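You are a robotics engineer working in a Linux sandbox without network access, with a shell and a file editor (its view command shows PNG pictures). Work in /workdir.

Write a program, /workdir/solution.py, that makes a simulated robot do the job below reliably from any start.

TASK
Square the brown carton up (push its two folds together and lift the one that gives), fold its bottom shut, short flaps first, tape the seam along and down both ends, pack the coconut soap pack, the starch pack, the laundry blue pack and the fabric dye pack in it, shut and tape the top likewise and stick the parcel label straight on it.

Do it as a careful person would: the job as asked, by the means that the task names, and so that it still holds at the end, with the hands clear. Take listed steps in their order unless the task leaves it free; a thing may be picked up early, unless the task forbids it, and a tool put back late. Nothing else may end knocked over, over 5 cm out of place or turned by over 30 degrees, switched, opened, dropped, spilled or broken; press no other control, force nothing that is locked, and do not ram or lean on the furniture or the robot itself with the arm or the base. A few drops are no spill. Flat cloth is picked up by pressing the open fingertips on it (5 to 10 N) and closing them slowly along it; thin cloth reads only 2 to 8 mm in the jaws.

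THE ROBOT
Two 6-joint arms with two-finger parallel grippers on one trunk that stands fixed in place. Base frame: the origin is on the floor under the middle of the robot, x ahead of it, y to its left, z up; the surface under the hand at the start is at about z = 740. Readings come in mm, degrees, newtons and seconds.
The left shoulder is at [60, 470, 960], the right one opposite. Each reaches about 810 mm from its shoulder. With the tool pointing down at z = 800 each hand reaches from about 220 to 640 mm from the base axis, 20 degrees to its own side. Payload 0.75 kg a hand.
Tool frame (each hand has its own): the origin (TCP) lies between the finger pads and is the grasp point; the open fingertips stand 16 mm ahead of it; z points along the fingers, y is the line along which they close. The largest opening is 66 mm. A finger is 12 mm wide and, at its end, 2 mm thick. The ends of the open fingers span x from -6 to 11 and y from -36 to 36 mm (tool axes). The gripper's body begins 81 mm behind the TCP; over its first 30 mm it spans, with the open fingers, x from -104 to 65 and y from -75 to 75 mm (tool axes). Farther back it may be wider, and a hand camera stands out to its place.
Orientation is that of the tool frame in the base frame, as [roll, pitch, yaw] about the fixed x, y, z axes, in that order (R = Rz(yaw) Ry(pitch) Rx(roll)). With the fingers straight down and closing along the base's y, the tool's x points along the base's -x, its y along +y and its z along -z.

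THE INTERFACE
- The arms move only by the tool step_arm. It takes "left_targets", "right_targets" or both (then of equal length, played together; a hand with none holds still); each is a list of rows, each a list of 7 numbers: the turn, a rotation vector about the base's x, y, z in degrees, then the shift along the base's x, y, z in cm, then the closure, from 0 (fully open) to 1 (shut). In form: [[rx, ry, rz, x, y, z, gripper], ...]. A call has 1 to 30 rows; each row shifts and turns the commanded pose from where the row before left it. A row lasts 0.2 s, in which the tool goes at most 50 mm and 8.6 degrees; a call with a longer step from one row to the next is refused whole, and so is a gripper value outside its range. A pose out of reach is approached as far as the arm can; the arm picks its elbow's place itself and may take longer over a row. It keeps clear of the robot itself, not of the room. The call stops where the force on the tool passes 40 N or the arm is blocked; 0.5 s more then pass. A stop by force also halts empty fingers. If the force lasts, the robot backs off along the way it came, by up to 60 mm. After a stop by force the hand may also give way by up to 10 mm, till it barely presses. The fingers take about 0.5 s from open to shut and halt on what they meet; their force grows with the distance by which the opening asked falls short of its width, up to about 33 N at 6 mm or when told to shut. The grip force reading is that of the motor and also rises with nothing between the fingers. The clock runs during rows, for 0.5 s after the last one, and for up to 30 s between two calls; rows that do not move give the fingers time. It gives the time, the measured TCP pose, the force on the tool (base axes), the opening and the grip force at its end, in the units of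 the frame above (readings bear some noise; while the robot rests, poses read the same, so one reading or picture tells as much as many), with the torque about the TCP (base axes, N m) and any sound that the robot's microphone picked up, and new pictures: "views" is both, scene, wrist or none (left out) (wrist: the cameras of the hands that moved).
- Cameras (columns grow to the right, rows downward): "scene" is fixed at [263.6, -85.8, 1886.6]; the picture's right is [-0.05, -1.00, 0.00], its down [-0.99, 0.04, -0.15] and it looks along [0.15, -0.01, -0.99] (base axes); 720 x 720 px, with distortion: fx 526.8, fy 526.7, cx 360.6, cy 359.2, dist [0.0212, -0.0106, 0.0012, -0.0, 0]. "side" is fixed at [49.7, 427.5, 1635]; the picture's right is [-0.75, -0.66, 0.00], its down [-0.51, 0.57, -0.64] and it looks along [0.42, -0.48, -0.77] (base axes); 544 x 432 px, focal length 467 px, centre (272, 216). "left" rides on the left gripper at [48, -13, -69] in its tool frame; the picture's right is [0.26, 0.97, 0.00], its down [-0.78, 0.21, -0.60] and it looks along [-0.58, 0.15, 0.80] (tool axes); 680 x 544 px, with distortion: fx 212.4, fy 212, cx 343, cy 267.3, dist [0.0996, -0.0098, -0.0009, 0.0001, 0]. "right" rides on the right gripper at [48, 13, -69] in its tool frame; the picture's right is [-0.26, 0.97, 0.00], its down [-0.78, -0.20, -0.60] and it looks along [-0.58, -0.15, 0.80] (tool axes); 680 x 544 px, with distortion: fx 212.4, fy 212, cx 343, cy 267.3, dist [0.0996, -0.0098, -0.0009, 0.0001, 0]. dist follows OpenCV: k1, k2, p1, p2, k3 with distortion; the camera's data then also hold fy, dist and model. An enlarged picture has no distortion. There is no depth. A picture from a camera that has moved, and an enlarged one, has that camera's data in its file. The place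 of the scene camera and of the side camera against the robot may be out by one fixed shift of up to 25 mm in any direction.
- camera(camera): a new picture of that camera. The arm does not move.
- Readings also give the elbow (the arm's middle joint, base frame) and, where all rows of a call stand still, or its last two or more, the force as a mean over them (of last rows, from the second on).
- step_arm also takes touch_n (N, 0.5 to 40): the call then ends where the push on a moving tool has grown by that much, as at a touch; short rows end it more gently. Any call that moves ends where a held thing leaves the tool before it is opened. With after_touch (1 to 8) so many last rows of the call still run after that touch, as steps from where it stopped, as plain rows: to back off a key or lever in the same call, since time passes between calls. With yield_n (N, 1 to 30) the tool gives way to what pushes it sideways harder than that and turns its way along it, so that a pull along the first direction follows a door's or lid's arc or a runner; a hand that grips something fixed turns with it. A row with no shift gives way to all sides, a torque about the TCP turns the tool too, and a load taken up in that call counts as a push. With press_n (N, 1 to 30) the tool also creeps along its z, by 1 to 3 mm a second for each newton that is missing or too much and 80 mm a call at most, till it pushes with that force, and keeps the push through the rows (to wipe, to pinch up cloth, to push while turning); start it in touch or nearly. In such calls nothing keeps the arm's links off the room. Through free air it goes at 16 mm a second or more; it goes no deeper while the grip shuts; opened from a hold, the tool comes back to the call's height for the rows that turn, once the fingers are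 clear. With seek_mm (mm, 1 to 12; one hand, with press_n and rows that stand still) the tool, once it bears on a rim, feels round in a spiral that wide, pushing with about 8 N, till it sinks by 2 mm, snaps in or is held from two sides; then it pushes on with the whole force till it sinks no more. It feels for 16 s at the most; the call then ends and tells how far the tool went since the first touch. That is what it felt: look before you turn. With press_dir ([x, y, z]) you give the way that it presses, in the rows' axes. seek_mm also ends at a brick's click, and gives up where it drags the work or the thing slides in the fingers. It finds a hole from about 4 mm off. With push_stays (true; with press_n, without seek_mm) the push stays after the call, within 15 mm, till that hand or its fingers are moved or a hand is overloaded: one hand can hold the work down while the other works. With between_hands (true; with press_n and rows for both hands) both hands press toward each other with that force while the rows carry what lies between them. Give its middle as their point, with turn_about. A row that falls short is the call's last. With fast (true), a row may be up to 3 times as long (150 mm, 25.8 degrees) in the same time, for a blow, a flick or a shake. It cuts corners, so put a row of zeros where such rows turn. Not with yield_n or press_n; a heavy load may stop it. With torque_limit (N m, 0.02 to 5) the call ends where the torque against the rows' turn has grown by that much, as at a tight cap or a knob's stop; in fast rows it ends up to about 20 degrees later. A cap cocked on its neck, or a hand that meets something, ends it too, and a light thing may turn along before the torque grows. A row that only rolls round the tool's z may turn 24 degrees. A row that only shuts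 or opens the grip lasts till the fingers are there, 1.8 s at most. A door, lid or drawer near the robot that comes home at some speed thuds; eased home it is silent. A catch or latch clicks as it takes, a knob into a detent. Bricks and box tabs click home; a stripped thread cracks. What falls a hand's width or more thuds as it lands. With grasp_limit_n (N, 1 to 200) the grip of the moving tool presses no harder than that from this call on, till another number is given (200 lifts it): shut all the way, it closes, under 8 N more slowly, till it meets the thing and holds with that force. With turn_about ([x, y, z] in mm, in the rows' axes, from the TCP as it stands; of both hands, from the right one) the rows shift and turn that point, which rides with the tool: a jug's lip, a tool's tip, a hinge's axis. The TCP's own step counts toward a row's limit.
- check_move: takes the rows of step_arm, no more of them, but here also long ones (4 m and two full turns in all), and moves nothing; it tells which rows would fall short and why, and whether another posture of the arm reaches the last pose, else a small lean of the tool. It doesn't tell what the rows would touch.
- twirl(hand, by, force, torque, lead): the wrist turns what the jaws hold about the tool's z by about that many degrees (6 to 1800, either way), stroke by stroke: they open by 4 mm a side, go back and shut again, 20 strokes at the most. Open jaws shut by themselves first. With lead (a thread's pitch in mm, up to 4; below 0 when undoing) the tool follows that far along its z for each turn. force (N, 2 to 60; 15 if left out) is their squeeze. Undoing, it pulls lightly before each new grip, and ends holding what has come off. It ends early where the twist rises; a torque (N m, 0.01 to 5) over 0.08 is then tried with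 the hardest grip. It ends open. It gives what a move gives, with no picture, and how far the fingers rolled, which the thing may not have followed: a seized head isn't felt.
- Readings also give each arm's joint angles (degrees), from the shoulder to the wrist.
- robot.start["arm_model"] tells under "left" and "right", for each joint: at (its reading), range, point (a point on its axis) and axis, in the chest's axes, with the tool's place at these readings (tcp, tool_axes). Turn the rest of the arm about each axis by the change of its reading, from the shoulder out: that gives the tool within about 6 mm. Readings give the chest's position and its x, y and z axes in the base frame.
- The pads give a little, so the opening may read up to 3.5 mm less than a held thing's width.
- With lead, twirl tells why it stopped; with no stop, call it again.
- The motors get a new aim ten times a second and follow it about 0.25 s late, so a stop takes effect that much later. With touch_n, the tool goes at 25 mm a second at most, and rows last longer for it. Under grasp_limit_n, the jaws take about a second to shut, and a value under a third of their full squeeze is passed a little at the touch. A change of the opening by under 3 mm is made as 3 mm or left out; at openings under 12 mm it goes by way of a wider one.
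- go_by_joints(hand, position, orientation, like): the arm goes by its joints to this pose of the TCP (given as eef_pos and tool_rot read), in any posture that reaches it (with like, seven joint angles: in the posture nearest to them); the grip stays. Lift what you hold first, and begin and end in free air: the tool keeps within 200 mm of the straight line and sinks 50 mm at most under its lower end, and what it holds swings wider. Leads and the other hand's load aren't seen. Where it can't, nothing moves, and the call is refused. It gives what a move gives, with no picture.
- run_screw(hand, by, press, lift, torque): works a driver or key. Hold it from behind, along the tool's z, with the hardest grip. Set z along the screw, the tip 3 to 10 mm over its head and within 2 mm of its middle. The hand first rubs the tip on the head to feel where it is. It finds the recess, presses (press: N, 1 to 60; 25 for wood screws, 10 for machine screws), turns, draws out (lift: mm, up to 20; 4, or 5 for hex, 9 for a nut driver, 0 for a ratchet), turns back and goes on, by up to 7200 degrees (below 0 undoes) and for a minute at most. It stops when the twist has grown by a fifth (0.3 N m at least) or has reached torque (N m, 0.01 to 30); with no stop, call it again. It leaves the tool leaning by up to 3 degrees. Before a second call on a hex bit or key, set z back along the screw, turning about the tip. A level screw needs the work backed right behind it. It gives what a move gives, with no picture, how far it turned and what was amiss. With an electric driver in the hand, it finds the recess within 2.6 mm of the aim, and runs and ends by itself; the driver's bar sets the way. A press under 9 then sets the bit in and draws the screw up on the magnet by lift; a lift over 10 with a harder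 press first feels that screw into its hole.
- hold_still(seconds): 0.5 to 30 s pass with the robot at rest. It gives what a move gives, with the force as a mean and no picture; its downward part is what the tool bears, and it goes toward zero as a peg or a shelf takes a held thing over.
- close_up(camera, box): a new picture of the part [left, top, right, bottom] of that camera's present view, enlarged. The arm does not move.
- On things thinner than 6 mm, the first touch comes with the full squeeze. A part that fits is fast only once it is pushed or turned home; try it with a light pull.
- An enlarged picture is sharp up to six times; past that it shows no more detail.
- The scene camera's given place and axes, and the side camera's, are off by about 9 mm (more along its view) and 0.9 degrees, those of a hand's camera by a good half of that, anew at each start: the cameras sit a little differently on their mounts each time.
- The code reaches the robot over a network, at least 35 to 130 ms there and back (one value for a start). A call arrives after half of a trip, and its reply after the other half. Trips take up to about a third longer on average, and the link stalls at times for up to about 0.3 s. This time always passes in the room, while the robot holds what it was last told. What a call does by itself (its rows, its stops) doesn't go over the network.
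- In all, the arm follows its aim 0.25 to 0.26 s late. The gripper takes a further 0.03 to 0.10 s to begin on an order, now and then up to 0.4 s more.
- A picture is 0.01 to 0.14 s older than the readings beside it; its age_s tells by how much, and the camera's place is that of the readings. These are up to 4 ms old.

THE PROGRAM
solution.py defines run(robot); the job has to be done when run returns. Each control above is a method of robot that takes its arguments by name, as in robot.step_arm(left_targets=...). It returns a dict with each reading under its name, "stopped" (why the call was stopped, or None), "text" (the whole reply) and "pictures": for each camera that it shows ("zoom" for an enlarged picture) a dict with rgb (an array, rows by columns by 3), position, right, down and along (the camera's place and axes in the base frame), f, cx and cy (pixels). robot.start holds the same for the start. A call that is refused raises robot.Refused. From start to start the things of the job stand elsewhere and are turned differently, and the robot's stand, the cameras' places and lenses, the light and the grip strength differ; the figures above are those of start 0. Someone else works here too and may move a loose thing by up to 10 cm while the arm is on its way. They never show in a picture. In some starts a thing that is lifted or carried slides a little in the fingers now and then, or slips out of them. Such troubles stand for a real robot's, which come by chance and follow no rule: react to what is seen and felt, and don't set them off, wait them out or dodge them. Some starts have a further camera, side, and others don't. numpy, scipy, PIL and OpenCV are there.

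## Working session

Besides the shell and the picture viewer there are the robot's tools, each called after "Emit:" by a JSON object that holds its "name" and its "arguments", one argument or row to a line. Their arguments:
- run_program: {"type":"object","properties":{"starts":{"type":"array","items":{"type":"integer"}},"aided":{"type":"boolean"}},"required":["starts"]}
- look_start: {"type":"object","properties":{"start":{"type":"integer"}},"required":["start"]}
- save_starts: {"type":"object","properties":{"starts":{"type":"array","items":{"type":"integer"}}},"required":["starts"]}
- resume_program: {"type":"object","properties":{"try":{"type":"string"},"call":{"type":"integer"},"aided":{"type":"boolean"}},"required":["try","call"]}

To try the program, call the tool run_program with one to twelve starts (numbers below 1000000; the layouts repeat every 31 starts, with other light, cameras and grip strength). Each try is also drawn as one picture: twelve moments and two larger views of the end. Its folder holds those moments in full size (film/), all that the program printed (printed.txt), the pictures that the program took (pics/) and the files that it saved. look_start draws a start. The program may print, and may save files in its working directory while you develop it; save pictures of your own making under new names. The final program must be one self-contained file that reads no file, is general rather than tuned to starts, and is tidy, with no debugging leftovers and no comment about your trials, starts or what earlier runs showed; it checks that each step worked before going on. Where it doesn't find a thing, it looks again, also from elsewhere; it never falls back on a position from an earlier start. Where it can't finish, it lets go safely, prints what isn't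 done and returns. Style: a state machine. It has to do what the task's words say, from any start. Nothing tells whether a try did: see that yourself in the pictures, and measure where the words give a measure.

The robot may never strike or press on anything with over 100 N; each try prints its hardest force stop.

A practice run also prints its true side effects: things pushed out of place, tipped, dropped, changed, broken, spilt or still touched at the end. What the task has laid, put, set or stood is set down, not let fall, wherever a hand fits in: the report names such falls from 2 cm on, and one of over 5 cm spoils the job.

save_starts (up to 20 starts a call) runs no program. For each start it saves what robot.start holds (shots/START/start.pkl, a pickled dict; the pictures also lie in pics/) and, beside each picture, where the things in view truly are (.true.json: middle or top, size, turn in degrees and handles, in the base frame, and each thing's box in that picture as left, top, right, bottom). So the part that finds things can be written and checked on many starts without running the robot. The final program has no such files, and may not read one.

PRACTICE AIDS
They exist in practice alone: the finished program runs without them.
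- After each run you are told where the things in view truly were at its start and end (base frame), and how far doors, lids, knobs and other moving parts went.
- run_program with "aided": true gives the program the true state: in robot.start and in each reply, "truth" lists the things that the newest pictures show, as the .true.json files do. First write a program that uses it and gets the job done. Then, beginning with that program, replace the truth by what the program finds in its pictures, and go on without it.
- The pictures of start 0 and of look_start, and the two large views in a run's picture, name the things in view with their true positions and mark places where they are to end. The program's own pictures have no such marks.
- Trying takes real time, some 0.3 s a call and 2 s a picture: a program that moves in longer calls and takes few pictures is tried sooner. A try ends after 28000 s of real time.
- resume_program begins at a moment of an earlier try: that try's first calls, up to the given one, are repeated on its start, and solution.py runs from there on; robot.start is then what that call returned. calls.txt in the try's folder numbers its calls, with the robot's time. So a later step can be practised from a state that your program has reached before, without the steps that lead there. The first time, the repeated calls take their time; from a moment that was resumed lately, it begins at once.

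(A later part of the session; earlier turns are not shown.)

```bash
cd /workdir && sed -n 1,340p src/d_job.py
```

```text
# ------------------------------------------------------------------ the job

END_WALL = LENGTH / 2 + CARD
SEAM_HEIGHT = {"bottom": 179.0, "top": 105.5}           # of the shut flaps, with that face of the carton up
GUN_LEAN, GUN_ANGLE = 15.0, 35.0                        # of the fingers toward the nose: picking up, and in use
GUN_WEIGHT, GUN_NOSE, ROLLER_RADIUS = 4.5, 191.0, 12.0
GUN_GRIP, GUN_BALANCE = vec(55.5, 0, -9), vec(110, 10, 0)
ROLLING = END_WALL + ROLLER_RADIUS                      # where the roller's middle is on an end wall
SPREAD = {"bottom": 0, "top": -38}                      # how far in the long flaps stand before they are folded
FLOOR, PACK_BITE = 7.5, 16.0
LABEL_BITE, LABEL_ASIDE = 12.0, 27.0
PACKING = {                                             # place in the carton, lean of the hand that puts it there
    "coconut soap pack": (52, -35, 25), "starch pack": (52, 35, 25),
    "laundry blue pack": (-48, -35, -6), "fabric dye pack": (-48, 35, -6),
}
BACK_OF_TABLE = Block(Place(900, 0, 0), 500, 2000, 450)
BEYOND_CARTON = (vec(-40, 400, 390), vec(-150, 300, 450), vec(60, 330, 440))    # a hand camera's places, from the left
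OVERHEAD = ((-50, 400, Y), (-90, 420, X), (40, 330, Y))                         # its places ahead and up, and its wide way


class Job:
    """The steps of the job; each is a state of the machine and gives the next one."""

    def __init__(self, robot):
        self.body = Body(robot)
        self.eyes = Eyes(self.body)
        self.face, self.packed = "bottom", []
        self.seen = {}                                  # the last sighting of each thing
        self.carton = self.station = self.tray = None
        self.gun_ways = self.gun_axes = self.label_hold = None

    # ---- looking

    def watching(self, hand, eye, target, wide):
        """The pose that puts a hand's camera at eye, aimed at target with its wide way about along wide."""
        arm, lens = self.body.arms[hand], self.eyes.lenses[hand][0]
        ways = [Way(eye + R @ (arm.point - lens), R) for R in (axes(target - eye, wide), axes(target - eye, -wide))]
        return self.body.choose(ways, lambda way: {hand: [way]}, 30)

    def park(self, *hands, attempt=0):
        """Takes hands aside, to where their cameras see the carton."""
        target = self.station.at(z=100) if self.station else vec(430, -30, TABLE)
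        self.body.swing({hand: self.watching(hand, target * [1, 1, 0] + Z * TABLE + BEYOND_CARTON[attempt] * [1, -SIDE[hand], 1],
                                             target, X) for hand in hands})

    def find(self, things, near, reach, turns, viewpoint):
        """Looks for one of these things, from up to three viewpoints; viewpoint moves the hands and names the cameras."""
        views = []
        for attempt in range(3):
            views = views[-2:] + self.eyes.look(viewpoint(attempt), near.at(z=things[0].height), max(reach) + 200)
            sighting = self.eyes.locate(views, things, near, reach, turns)
            if sighting.sure():
                self.seen[sighting.thing.name] = sighting
                return sighting
        raise Trouble(f"the {things[0].name} can't be made out")

    def find_carton(self, *things, near=None, reach=(130, 130), hands=HANDS):
        def viewpoint(attempt):
            self.park(*hands, attempt=attempt)
            return ["scene", *hands]

        sighting = self.find(things, near or self.seen["carton"].place, reach, range(-48, 49, 6), viewpoint)
        self.carton = sighting.place
        return sighting

    def find_from_above(self, hand, thing, near, reach, turns):
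        def viewpoint(attempt):
            ahead, up, wide = OVERHEAD[attempt]
            self.body.swing({hand: self.watching(hand, vec(min(near.centre[0], 500) + ahead, near.centre[1], TABLE + up),
                                                 near.at(z=thing.height), wide)})
            return ["scene", hand]

        return self.find([thing], near, reach, turns, viewpoint).place

    def confirm(self, name, *cameras):
        """Makes sure, with the hands close by, that a thing is still where it was seen; gives its place."""
        before = self.seen[name]
        views = self.eyes.look(cameras, before.place.at(z=before.thing.height), 250)
        now = self.eyes.refine(views, before.thing, before.place, before.shape, (10, 6, 4))
        if now.support < 0.35 or np.linalg.norm(now.place.centre - before.place.centre) > 8 + 3 * now.doubt:
            raise Trouble(f"the {name} is no longer where it was seen")
        return now.place if now.sure() else before.place

    def nudge(self, shifts, step=15):
        self.body.move({hand: Way(self.body.aim(hand)[0] + shift, push=ZERO) for hand, shift in shifts.items()}, step)

    # ---- getting ready

    def get_ready(self):
        for hand in HANDS:
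            self.body.take_over(hand, vec(350, -450 * SIDE[hand], 1080), leaning(Y))
        return self.calibrate

    def calibration_poses(self, hand, target, count):
        """Poses that show the target to a hand's camera, with the arm's joints as different as can be."""
        arm, lens = self.body.arms[hand], self.eyes.lenses[hand][0]
        toward = unit((SHOULDER[hand] - target) * [1, 1, 0])
        options = []
        for back, aside, roll, distance in product((-10, 15, 35, 50), (-45, -22, 0, 22, 45), range(0, 360, 45), (300, 390)):
            R = leaning(yaw(roll) @ Y, (toward, back), (np.cross(Z, toward), aside))
            way = Way(target + R @ (arm.point - lens - Z * distance), R)
            if (way.p - R[:, 2] * HAND)[2] > TABLE + 300 and arm.leeway([way], [BACK_OF_TABLE]) > 12:
                options.append((arm.solve(way.p, way.R), way))
        angles = np.array([q for q, _ in options]) * [1, 1, 1, 1, 1, 0.6]
        chosen = [np.linalg.norm(angles - angles.mean(0), axis=1).argmin()]
        while len(chosen) < count:
            chosen.append(np.linalg.norm(angles[:, None] - angles[chosen], axis=2).min(1).argmax())
        return [options[i][1] for i in sorted(chosen, key=lambda i: angles[i, 5])]

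    def calibrate(self):
        """Learns how the arms and cameras truly sit from pictures of the flat carton."""
        body, eyes = self.body, self.eyes
        flat = lying(FLAT, 0.2)

        def viewpoint(attempt):
            self.park(*HANDS, attempt=attempt)
            return ["scene"]

        K = self.find([flat], Place(450, 40, -90), (150, 240), range(-48, 49, 4), viewpoint).place
        middle = K.at(WIDTH / 2, 0, 10)
        edges = [eyes.sight_flat(*eyes.look(["scene"], middle, 260), K)]
        for hand in HANDS:
            for way in self.calibration_poses(hand, middle, 8):
                body.swing({hand: way})
                edges.append(eyes.sight_flat(*eyes.look([hand], middle, 0), K))
            self.park(hand)
            self.confirm("carton", "scene")
        edges = [e for e in edges if e]
        cameras = [e.view.camera for e in edges]
        if "scene" not in cameras or min(map(cameras.count, HANDS)) < 5 or eyes.calibrate(K, edges) > 1.2:
            raise Trouble("the cameras could not be calibrated")
        return self.survey

    def survey(self):
        """Finds the tray and the tape gun, between which the carton is to stand."""
        near, packs = Place(480, 330, 0), []
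        for name in PACKS:
            packs.append(self.find_from_above("left", lying_pack(name), near, (220, 240), range(-90, 90, 10)))
        heading = packs[0].heading + np.mean([wrap(P.heading - packs[0].heading, 180) for P in packs])
        self.tray = Block(Place(*np.mean([P.centre[:2] for P in packs], 0), heading), *TRAY)
        self.park("left")
        self.find_from_above("right", LYING_GUN, Place(380, -330, 0), (150, 220), range(-42, 43, 6))
        return self.square

    def choose_station(self, face):
        """A place for the standing carton that both arms work well at, clear of the tray and the tape gun."""
        gun = self.seen["tape gun"].place

        def place(y):
            return Place(385, y, np.interp(y, [-70, 0], [-42, -34]) if face == "bottom" else -33)

        def cost(y):
            S = place(y)
            rim = np.array([S.at(u, n) for u in np.linspace(-114, 114, 13) for n in (-79, 0, 79)])
            to_gun = Block(S, 227, 157, 200).distance(np.array([gun.at(GUN_GRIP[0]), gun.at(GUN_ROLL[0])]))
            return max(0, 18 - self.tray.distance(rim)) + max(0, 105 - to_gun) / 2 + abs(y - (-40 if face == "bottom" else -15)) / 10

        return place(min(range(-70, 21, 2), key=cost))

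    # ---- squaring

    def square(self):
        body = self.body
        K = self.find_carton(lying(FLAT, 0.2)).place
        body.arms["right"].point = vec(-6, 0, 16)
        near = back = rest = floor = 0.0

        def post(u, z, lean=29):
            return Way(K.at(u, near, z), turn(K.u * back) @ leaning(-K.u, (-K.u, lean)), 1.0)

        def lifter(u, z, lean=10):
            return Way(K.at(u, near, z), leaning(-K.n, (K.u, lean)), 0.8)

        def arc(angle, inside):
            r = WIDTH - inside
            return lifter(110 + r * cos(angle), floor + CARD + r * sin(angle), np.interp(angle, [20, 60], [10, 20]))

        def guard(angle):
            height = np.interp(angle, [68, 78, 88, 100], [0, 16, 34, 58])
            return post(-114 + height / tan(angle), rest + height, np.interp(angle, [68, 78, 88, 100], [29, 35, 42, 48]))

        def trial(option):
            nonlocal near, back
            near, back = option
            return {"left": [post(-119, 90), post(-119, 0), guard(100)],
                    "right": [lifter(269, 90), lifter(269, 0), arc(100, 4)]}

        near, back = body.choose([(0, 0), (-30, 0), (0, -15), (-35, 10), (-35, 20), (-35, 30)], trial)
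        body.swing({"left": post(-119, 90), "right": lifter(269, 90)})
        self.confirm("carton", "scene", *HANDS)
        body.move({"left": post(-119, 8), "right": lifter(269, 9)}, 12)
        body.move({"left": post(-119, -4), "right": lifter(269, -2)}, 4)
        rest, floor = body.pose("left")[0][2] - TABLE + 0.5, body.pose("right")[0][2] - TABLE - 1
        z = floor + 7.5
        for _ in range(4):
            body.move({"left": post(-116, rest), "right": [lifter(268, z + 4), lifter(268, z), lifter(261, z)]}, 4)
            excess = body.pose("right")[0][2] - TABLE - floor - 8.3
            if abs(excess) < 1.3:
                break
            z -= 0.8 * excess
        body.move({"left": [post(-113, rest), post(-103, rest)], "right": [lifter(259, z), lifter(234, z)]}, 4)
        body.move({"right": lifter(229, z + 22)}, 4)
        body.move({"left": [post(u, rest) for u in (-104, -106, -108)],
                   "right": [arc(18, 24), arc(28, 15), arc(38, 9)]}, 6)
        body.move({"left": post(-110, rest), "right": [arc(a, 5) for a in (48, 58, 68)]}, 8)
        angles = (73, 78, 83, 88, 94, 100)
        body.move({"left": [guard(a) for a in angles], "right": [arc(a, 4) for a in angles]}, 6)
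        slide = np.interp(K.centre[1], [-70, 130], [55, 130])
        self.nudge({hand: K.u * slide for hand in HANDS}, 10)
        held, start = body.aim("right")[0], body.aim("left")[0]

        def over(angle, up=0):
            return Way(held + K.u * 148 * (cos(angle) - cos(97)) + Z * (148 * (sin(angle) - sin(97)) + up))

        body.move({"left": [Way(start - K.u * 30 + Z * 10), Way(start - K.u * 140 + Z * 160)],
                   "right": [over(103), over(109)]}, 14)
        body.move({"right": [over(a) for a in np.linspace(109, 139, 5)]}, 8)
        body.wait(3)
        body.move({"right": [over(a) for a in np.linspace(139, 85, 8)]}, 8)
        body.move({"right": [over(60, 15), over(40, 120)]}, 14)
        body.arms["right"].point = FINGERTIPS
        if self.find_carton(lying(83), lying(50), lying(20), near=K.moved(slide)).shape[0] < 70:
            raise Trouble("the carton did not stay square")
        return self.stand_up

    def stand_up(self):
        body = self.body
        K, skew = self.carton, self.seen["carton"].shape[0]
        S = self.station = self.choose_station("bottom")
        before, after = np.stack([K.u, K.n, Z], 1), np.stack([S.u, -Z, S.n], 1)

        def plan(option):
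            slant, aside = option
            first = K.at(WIDTH * cos(skew) + aside, -90, 1.5 * CARD + WIDTH * sin(skew))
            last = S.at(aside, WIDTH / 2 + CARD / 2, 216)
            ways = []
            for k in np.linspace(0, 1, 13):
                p = first + (last - first) * k
                p[2] = TABLE + 216 * sin(90 * k) + 155 * cos(90 * k) + 28
                frame = turn(turn_between(before, after) * k) @ before
                ways.append(Way(p, frame @ axes(vec(sin(slant), cos(slant), -tan(14 * (1 - k))), Z)))
            R, back = ways[0].R, first - ways[0].R[:, 2] * 62
            return {"left": [Way(back + Z * 50, R, 0.25), Way(back - Z * 4, R), Way(first - Z * 2, R), *ways,
                             Way(last, ways[-1].R)]}

        ways = plan(body.choose([(20, 0), (14, 0), (7, 0), (24, -20), (26, -40), (30, -55)], plan))["left"]
        body.swing({"left": ways[0]})
        self.confirm("carton", "scene", "right")
        body.move({"left": ways[1:3]}, 14)
        body.settle("left")
        if body.grip("left", 1.0) > 7:
            raise Trouble("the flap is not in the fingers")
        body.move({"left": ways[3:-1]}, 18, 5)
        body.move({"left": ways[-1]}, 6)
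        body.grip("left", 0.6)
        self.nudge({"left": -body.aim("left")[1][:, 2] * 80})
        self.find_carton(standing("bottom", 0, 0, 3), near=S)
        return self.fold_short_flaps

    # ---- shutting a face

    def fold_short_flaps(self):
        body = self.body
        K = self.carton
        hinge = SEAM_HEIGHT[self.face] - 7
        slant = 20

        def fork(hand, angle, along, grip, off=0.0):
            out = K.u * SIDE[hand]
            lean = np.interp(angle, [90, 150], [20, 7])
            z = -Z - out * tan(lean) + K.n * tan(slant)
            R = axes(z, np.cross(K.n, z))
            p = K.at(SIDE[hand] * LENGTH / 2, 23 + 0.6 * slant, hinge) + (Z * cos(angle) - out * sin(angle)) * along
            p = p + (out * cos(angle) + Z * sin(angle)) * (CARD + off + 3 * sin(angle))
            return Way(p + R[:, 1] * (1 - grip) * FULL_OPENING / 2 * np.sign(R[:, 1] @ -out), R, grip)

        def both(poses, step):
            body.move({hand: [fork(hand, *pose) for pose in poses] for hand in HANDS}, step)

        def trial(option):
            nonlocal slant
            slant = option
            return {hand: [fork(hand, 0, 88, 0.1, 25), fork(hand, 150, 56, 1.0)] for hand in HANDS}

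        slant = body.choose((20, 24, 28, 32, 36), trial)
        body.swing({hand: fork(hand, 0, 88, 0.1, 25) for hand in HANDS})
        self.confirm("carton", "scene", *HANDS)
        both([(0, 62, 0.1, 14)], 12)
        body.settle(*HANDS, within=2.5)
        both([(0, 62, 0.3), (10, 62, 0.3), (25, 61, 0.3), (45, 60, 0.3)], 5)
        both([(70, 58, 0.4), (90, 54, 0.4), (100, 48, 0.4)], 8)
        deepest = 150 if self.face == "bottom" else 146
        both([(100, 56, 1.0)] + [(a, 56, 1.0) for a in np.linspace(110, deepest, 4)], 7)
        body.move({hand: Way(push=(K.u * SIDE[hand] - Z) * 11) for hand in HANDS})
        body.wait(20)
        body.move({hand: Way(push=ZERO) for hand in HANDS})
        both([(a, 56, 1.0) for a in (125, 100, 70)] + [(30, 100, 1.0)], 14)
        self.find_carton(standing(self.face, 85, SPREAD[self.face]))
        return self.fold_long_flaps

    def at_long_flap(self, K, hand, angle, along, off=0.0, push=0.0, lean=0.0):
        """A shut fingertip by a long flap folded in by angle: along it from its crease, and off its outer face."""
        out = -K.n * SIDE[hand]
        normal = out * cos(angle) + Z * sin(angle)
        aside = -SIDE[hand] * np.interp(abs(angle), [10, 55], [17 if off >= 0 else 4, 0])
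        p = K.at(aside, -SIDE[hand] * WIDTH / 2, SEAM_HEIGHT[self.face] - CARD)
        p = p + (Z * cos(angle) - out * sin(angle)) * along + normal * (CARD + off)
        return Way(p, leaning(K.n, (K.u * SIDE[hand], 36), (out, lean)), 1.0, -normal * push)

    def fold_long_flaps(self):
        body, K = self.body, self.carton

        def both(poses, step):
            body.move({hand: [self.at_long_flap(K, hand, *pose) for pose in poses] for hand in HANDS}, step)

        if self.face == "bottom":
            body.swing({hand: self.at_long_flap(K, hand, 0, 110, 28) for hand in HANDS})
            self.confirm("carton", "scene", *HANDS)
            both([(0, 58, 24)], 14)
        else:
            body.swing({hand: self.at_long_flap(K, hand, 0, 110, 72, 0, 20) for hand in HANDS})
            self.confirm("carton", "scene", *HANDS)
            both([(0, 36, 68, 0, 20)], 14)
            both([(-35, 56, 16, 0, 20), (-20, 56, 14, 2, 14), (0, 56, 12, 2, 5)], 7)
        both([(0, 56, 9), (10, 56, 8, 3), (20, 56, 7, 6), (30, 56, 5, 8), (45, 56, 3, 9),
              (60, 55, 1, 10), (75, 54, 0, 12), (90, 54, 0, 14)], 5)
        body.wait(4)
        both([(75, 54, 0, 6), (55, 56, 0, 0), (25, 100, 0, 0)], 12)
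        if self.find_carton(standing(self.face, 88, 53, 12)).shape[1::2].min() < 35:
            raise Trouble("a long flap did not stay folded")
        return self.fetch_gun

    def fetch_gun(self):
        """Grips the handle lightly and raises it, so that the gun swings in the jaws with its nose on the table."""
        body, arm = self.body, self.body.arms["right"]
        G = self.find_from_above("right", LYING_GUN, self.seen["tape gun"].place, (130, 130), range(-42, 43, 6))

        def plan(twist):
```

```bash
cd /workdir && sed -n 340,640p src/d_job.py
```

```text
        def plan(twist):
            H = Place(*G.at(*GUN_GRIP)[:2], G.heading + twist)
            ways = []
            for droop, lean in zip(np.linspace(0, GUN_ANGLE, 5), np.linspace(GUN_LEAN, 0, 5)):
                R = leaning(-H.n, (-H.u, lean))
                ways.append(Way(H.at(GUN_NOSE) + turn(H.n * droop) @ (Z * 20 - H.u * GUN_NOSE) + R[:, 2] * 16, R))
            return {"right": [Way(ways[0].p + Z * 120, ways[0].R), *ways, Way(ways[-1].p + Z * 110, R)]}

        twist = body.choose(sorted(range(-16, 17), key=abs), plan, 1.5)
        above = plan(twist)["right"][0]
        body.swing({"right": above._replace(grip=0.0)})
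        G = self.confirm("tape gun", "right")
        self.gun_ways = above, flat, *raised, lifted = plan(twist)["right"]
        body.move({"right": flat}, 15)
        body.settle("right")
        if not 17 < body.grip("right", 1.0, grasp_limit_n=12) < 26:
            raise Trouble("the tape gun's handle is not in the fingers")
        self.gun_axes = np.stack([vec(cos(GUN_ANGLE), 0, sin(GUN_ANGLE)), -Y, vec(sin(GUN_ANGLE), 0, -cos(GUN_ANGLE))], 1)
        arm.weight, arm.weight_at = GUN_WEIGHT * 0.75, ZERO
        body.move({"right": raised}, 10)
        body.grip("right", 1.0, grasp_limit_n=200)
        arm.weight, arm.weight_at = GUN_WEIGHT, self.gun_axes @ (GUN_BALANCE - GUN_GRIP)
        body.move({"right": lifted}, 14)
        self.check_gun()
        return self.hold_flaps

    def check_gun(self):
        """Measures how the gun sits in the fingers and makes its roller the working point."""
        hold = self.eyes.gun_in_hand((self.gun_axes @ -GUN_GRIP, self.gun_axes)) if self.body.opening("right") > 15 else None
        if hold is None:
            raise Trouble("the tape gun is not in the fingers")
        handle, self.gun_axes = hold
        self.body.arms["right"].point = handle + self.gun_axes @ GUN_ROLLER

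    def roller(self, u, z, tilt, push=ZERO):
        """The roller's middle over the seam, z above the shut flaps, the handle tilted toward the far end."""
        K = self.carton
        R = turn(-K.n * tilt) @ np.stack([-Z, K.u, -K.n], 1) @ self.gun_axes.T
        return Way(K.at(u, 0, SEAM_HEIGHT[self.face] + z), R, None, push)

    def hold_flaps(self):
        body = self.body
        K = self.carton
        top = SEAM_HEIGHT[self.face]
        R = leaning(K.n, (-K.u, 45))
        body.swing({"left": Way(K.at(-40, 0, top + 100), R, 0.15)})
        self.confirm("carton", "scene", "left")
        body.move({"left": [Way(K.at(5, 0, top + 65)), Way(K.at(5, 0, top + 47))]}, 12)
        body.settle("left")
        body.move({"left": [Way(K.at(5, 0, top + 27), push=-Z * 8), Way(K.at(5, 0, top + 4), R, 0.5, -Z * 24)]}, 5)
        return self.start_tape

    def start_tape(self):
        body, K, roller = self.body, self.carton, self.roller
        body.swing({"right": roller(ROLLING + 45, 25, 0)})
        self.check_gun()
        body.move({"right": [roller(ROLLING + 25, -20, -8), roller(ROLLING + 18, -66, -8)]}, 15)
        body.settle("right", within=2)
        body.sounds = []
        body.move({"right": [roller(ROLLING, -66, -8, -K.u * 8), roller(ROLLING, -10, -8, -K.u * 8)]}, 4)
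        if "rip" not in body.sounds:
            raise Trouble("the tape did not take hold")
        return self.tape_seam

    def tape_seam(self):
        body, K, roller = self.body, self.carton, self.roller
        top = SEAM_HEIGHT[self.face]
        body.move({"right": [roller(ROLLING + 2, 20, 0), roller(104, 21, 8), roller(104, 12, 10, -Z * 14),
                             roller(62, 12, 10, -Z * 14)]}, 8)
        R = leaning(K.n, (K.n, 42), (-K.u, 20))
        body.move({"left": [Way(K.at(5, 0, top + 4), push=ZERO), Way(K.at(-20, 10, top + 35), grip=1.0),
                            Way(K.at(-50, 58, top + 25), R)]}, 12)
        body.move({"left": [Way(K.at(-50, 58, top + 3)), Way(push=-Z * 22)]}, 6)
        body.move({"right": roller(-104, 12, 10, -Z * 14)}, 8)
        return self.cut_tape

    def cut_tape(self):
        """Carries the tape over the far edge, rolls it down the wall and tips the blade into it."""
        body, K, roller = self.body, self.carton, self.roller
        body.move({"right": [roller(-ROLLING - 10, 15, 20), roller(-ROLLING - 20, 0, 45),
                             roller(-ROLLING - 18, -22, 55)]}, 6, 5)
        body.sounds = []
        body.move({"right": roller(-ROLLING, -24, 55, K.u * 8)}, 4)
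        body.move({"right": roller(-ROLLING, -46, 55, K.u * 8)}, 4)
        if "rip" not in body.sounds:
            raise Trouble("the tape did not stick to the far end")
        for depth, tilt in ((47, 47), (48, 41), (48, 36), (46, 31), (40, 26), (34, 20)):
            blade = max(0, 25 * cos(tilt) - 10 * sin(tilt) - ROLLER_RADIUS)
            body.move({"right": roller(-ROLLING - blade, -depth, tilt, K.u * 7)}, 3, 3)
            if "snap" in body.sounds:
                break
        else:
            raise Trouble("the tape was not cut")
        body.move({"right": [roller(-ROLLING - 35, 5 - depth, tilt + 5), roller(-ROLLING - 45, 0, 25),
                             roller(-ROLLING - 20, 50, 5)]}, 14)
        self.nudge({"left": Z * 30})
        self.nudge({"left": Z * 60 + K.n * 30 - K.u * 40}, 25)
        self.park("left")
        return self.return_gun

    def return_gun(self):
        body, arm = self.body, self.body.arms["right"]
        above, flat, *raised, lifted = self.gun_ways
        body.move({"right": self.roller(ROLLING + 45, 40, 5)})
        arm.point = FINGERTIPS
        body.swing({"right": lifted})
        body.move({"right": raised[-1]}, 10)
        arm.weight = 0.0
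        body.move({"right": [*raised[-2::-1], Way(flat.p - Z * 2, flat.R)]}, 10)
        body.grip("right", 0.2)
        body.move({"right": above}, 15)
        if self.find_carton(standing(self.face, 90, 90, 12)).shape[1::2].min() < 80:
            raise Trouble("the flaps did not stay shut")
        return self.turn_over if self.face == "bottom" else self.fetch_label

    # ---- turning it over and packing it

    def turn_over(self):
        """Squeezes the carton by its long walls; the open left hand rolls it about the tip of the shut right hand."""
        body = self.body
        K, S, aloft = self.carton, self.choose_station("top"), Place(375, -10, -28)
        balance, wall = 96, WIDTH / 2 + CARD

        def hold(P, z, lean, roll, gap=0.0, push=18):
            aim = -P.n * sin(lean) - Z * cos(lean)
            left = Way(P.at(0, wall + gap + 8.5 * cos(lean), z), axes(aim, turn(P.n * roll) @ -P.u), 0.45, -P.n * push)
            right = Way(P.at(0, -wall - gap - 4, z), leaning(P.n, (-P.n, 52), (P.u, 35)), 1.0, P.n * push)
            return left, right

        def both(poses, *pace):
            body.move(dict(zip(HANDS, map(list, zip(*poses)))), *pace)

        def rolled(way):
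            return [hold(aloft, 205, 90, way * a) for a in (0, 60, 120, 180)]

        for arm in body.arms.values():
            arm.point = FINGERTIPS + X * 2.5
        way = body.choose((1, -1), lambda way: {"left": [pose[0] for pose in rolled(way)]})
        body.swing(dict(zip(HANDS, hold(K, 215, 60, 0, 30, 0))))
        self.confirm("carton", "scene", *HANDS)
        both([hold(K, balance, 60, 0, 14, 0)], 15)
        body.settle(*HANDS)
        both([hold(K, balance, 60, 0, 0, 0), hold(K, balance, 60, 0)], 4)
        both([hold(K, balance + 40, 60, 0), hold(K, 195, 70, 0), *rolled(way)], 12, 6)
        rest = SEAM_HEIGHT["bottom"] - balance
        both([hold(S, 150, 72, 180), hold(S, rest + 15, 66, 180)], 12, 5)
        both([hold(S, rest - 2, 66, 180), hold(S, rest - 2, 66, 180, 0, 0), hold(S, rest, 66, 180, 14, 0)], 4)
        both([hold(S, 215, 55, 180, 30, 0)], 15)
        for arm in body.arms.values():
            arm.point = FINGERTIPS
        self.face, self.station = "top", S
        self.find_carton(standing("top", 0, 0, 3), near=S)
        return self.spread_flaps

    def spread_flaps(self):
        """Bends the long flaps outward, to make room for the hand."""
        body, K = self.body, self.carton

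        def both(poses, step):
            body.move({hand: [self.at_long_flap(K, hand, *pose) for pose in poses] for hand in HANDS}, step)

        body.swing({hand: self.at_long_flap(K, hand, 0, 110, -30) for hand in HANDS})
        self.confirm("carton", "scene", *HANDS)
        both([(0, 62, -24)], 14)
        body.settle(*HANDS, within=2.5)
        both([(0, 60, -11), (-10, 60, -10, -2), (-20, 60, -8, -3), (-35, 58, -6, -5), (-50, 58, -5, -6), (-65, 58, -4, -7)], 5)
        body.wait(3)
        both([(-45, 60, -6, -2), (-25, 62, -14), (-10, 115, -20)], 12)
        if self.find_carton(standing("top", 0, SPREAD["top"])).shape[1::2].max() > -22:
            raise Trouble("a long flap did not stay spread")
        return self.pack

    def pack(self):
        body = self.body
        name = next(name for name in PACKS if name not in self.packed)
        P, K = self.find_from_above("left", lying_pack(name), self.seen[name].place, (130, 130), range(-90, 90, 10)), self.carton
        (_, width, height), (u, n, lean) = PACKS[name][0], PACKING[name]
        toward = unit((P.centre - SHOULDER["left"]) * [1, 1, 0])

        def fetching(option):
            facing, more, roll = option
            F = Place(*P.centre[:2], P.heading + facing)
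            R = turn(F.u * roll) @ leaning(F.n, (-F.u, lean + more))
            tip = F.at(0, 0, TRAY_FLOOR + height - PACK_BITE)
            return {"left": [Way(tip + Z * 40 - R[:, 2] * 30, R, 0.0), Way(tip, R)]}

        options = [(facing, more, roll) for roll in (0, 8, -8, 16, -16) for more in (0, 8, -8, 14) for facing in (0, 180)]
        option = body.choose(options, fetching, 6, [Block(K, 227, 250, 180)])
        above = fetching(option)["left"][0]
        body.swing({"left": Way(above.p + Z * 60 - toward * 40, above.R, 0.0)})
        P = self.confirm(name, "left")
        above, at = fetching(option)["left"]
        body.move({"left": [above, at]}, 14)
        body.settle("left")
        if abs(body.grip("left", 1.0) - width) > 6:
            raise Trouble(f"the {name} is not in the fingers")
        body.move({"left": [above._replace(grip=None), Way(above.p + Z * 60 - toward * 40)]}, 14)

        def inside(u, n, z, lean, roll=0):
            return Way(K.at(u, n, z), turn(K.u * roll) @ leaning(K.n, (-K.u, lean)))

        roll = 12 * np.sign(n)
        low = FLOOR + height - PACK_BITE + 10

        def placing(lean):
            return {"left": [inside(-40, 0, 240, 25), inside(-12, 0, 140, max(lean, 10)),
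                             inside((u - 12) / 2, n / 3, 95, lean, roll / 3), inside(u, n * 0.85, low + 25, lean, roll)]}

        lean = body.choose([lean + more for more in (0, 4, 8, 12)], placing)
        entry = placing(lean)["left"]
        body.swing({"left": inside(-140, 40, 250, 25)})
        body.move({"left": entry[:2]}, 16)
        body.settle("left", within=2)
        body.move({"left": [*entry[2:], inside(u, n - 4 * np.sign(n), low, lean, roll)]}, 8)
        body.grip("left", 1 - (width + 8) / FULL_OPENING)
        body.move({"left": [*entry[::-1], inside(-140, 40, 250, 25)]}, 16)
        self.packed.append(name)
        self.find_carton(standing("top", 0, SPREAD["top"]))
        return self.pack if len(self.packed) < len(PACKS) else self.fold_short_flaps

    # ---- the label

    def at_label(self, F, u, z, dip, grip=None):
        """The right fingertips on a label that points along F.u and slopes down by dip."""
        askew, up = self.label_hold
        along, normal = F.u * cos(dip) - Z * sin(dip), F.u * sin(dip) + Z * cos(dip)
        return Way(F.at(u, 0, z), axes(along * cos(askew) + F.n * sin(askew), normal * up), grip)

    def label_place(self):
        return self.carton.moved(0, LABEL_ASIDE)

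    def label_ways(self, F):
        """Brings the label's far end down on the carton and lowers the near end round it."""
        top, free = SEAM_HEIGHT["top"], LABEL[0] - LABEL_BITE
        arc = [self.at_label(F, LABEL[0] / 2 - free * cos(slope), top + 3 + free * sin(slope), dip)
               for slope, dip in ((48, 38), (36, 36), (24, 34), (13, 33), (5, 32))]
        return [Way(arc[0].p + Z * 50, arc[0].R), *arc]

    def fetch_label(self):
        body = self.body
        L = self.find_from_above("right", flat_label(FEEDER_TOP), Place(440, -490, 0), (200, 220), range(-48, 49, 6))
        F = self.label_place()
        bite = LABEL_BITE - LABEL[0] / 2
        between = Way(vec(400, -280, 1050), leaning(-X))

        def plan(option):
            *self.label_hold, dip = option
            poses = ((bite - 45, FEEDER_TOP + 70, dip, 0.55), (bite - 30, FEEDER_TOP + 12, dip), (bite, FEEDER_TOP, dip),
                     (bite - 12, FEEDER_TOP + 35, dip), (bite - 15, FEEDER_TOP + 150, dip))
            return {"right": [*[self.at_label(L, *pose) for pose in poses], between, *self.label_ways(F)]}

        options = [(askew, 1, dip) for dip in (35, 42, 50) for askew in (30, 40, 20, 50, 60)]
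        option = body.choose(options, plan)
        body.swing({"right": plan(option)["right"][0]})
        L = self.confirm("label", "right")
        before, at, *lifted = plan(option)["right"][1:5]
        body.move({"right": before}, 12)
        body.settle("right")
        body.move({"right": at}, 6)
        body.settle("right")
        body.grip("right", 1.0)
        body.move({"right": lifted}, 8)
        body.swing({"right": between})
        return self.lay_label

    def lay_label(self):
        body = self.body
        F, top = self.label_place(), SEAM_HEIGHT["top"]
        above, *arc = self.label_ways(F)
        R = leaning(F.u, (F.n, 36), (-F.u, 5))
        body.swing({"right": above, "left": Way(F.at(35, 50, top + 90), R, 1.0)})
        self.confirm("carton", "scene", "left")
        body.move({"right": arc[0]}, 10)
        body.settle("right")
        body.move({"right": arc[1:]}, 6)
        body.move({"left": [Way(F.at(30, 5, top + 30)), Way(F.at(30, 0, top + 1)), Way(push=-Z * 10)]}, 8)
        body.move({"left": Way(F.at(0, 0, top + 1))}, 6)
        body.grip("right", 0.75)
        body.move({"right": [Way(arc[-1].p - F.u * 28 + Z * 6), Way(arc[-1].p - F.u * 45 + Z * 90)]}, 6)
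        self.nudge({"left": Z * 50})
        self.park("right")
        return self.press_label

    def press_label(self):
        body = self.body
        F, top = self.label_place(), SEAM_HEIGHT["top"]
        R = leaning(F.n, (-F.u, 28))
        body.swing({"left": Way(F.at(0, 0, top + 50), R, 0.2)})
        for u, grip in ((0, 0.2), (44, 0.2), (44, 0.8), (-44, 0.8), (-44, 0.2)):
            body.move({"left": [Way(F.at(u, 0, top + 20), grip=grip), Way(F.at(u, 0, top + 3)), Way(push=-Z * 12),
                                Way(push=ZERO), Way(F.at(u, 0, top + 20))]}, 10)
        self.nudge({"left": Z * 60})
        self.find_carton(standing("top", 90, 90, 3))
        return None
```

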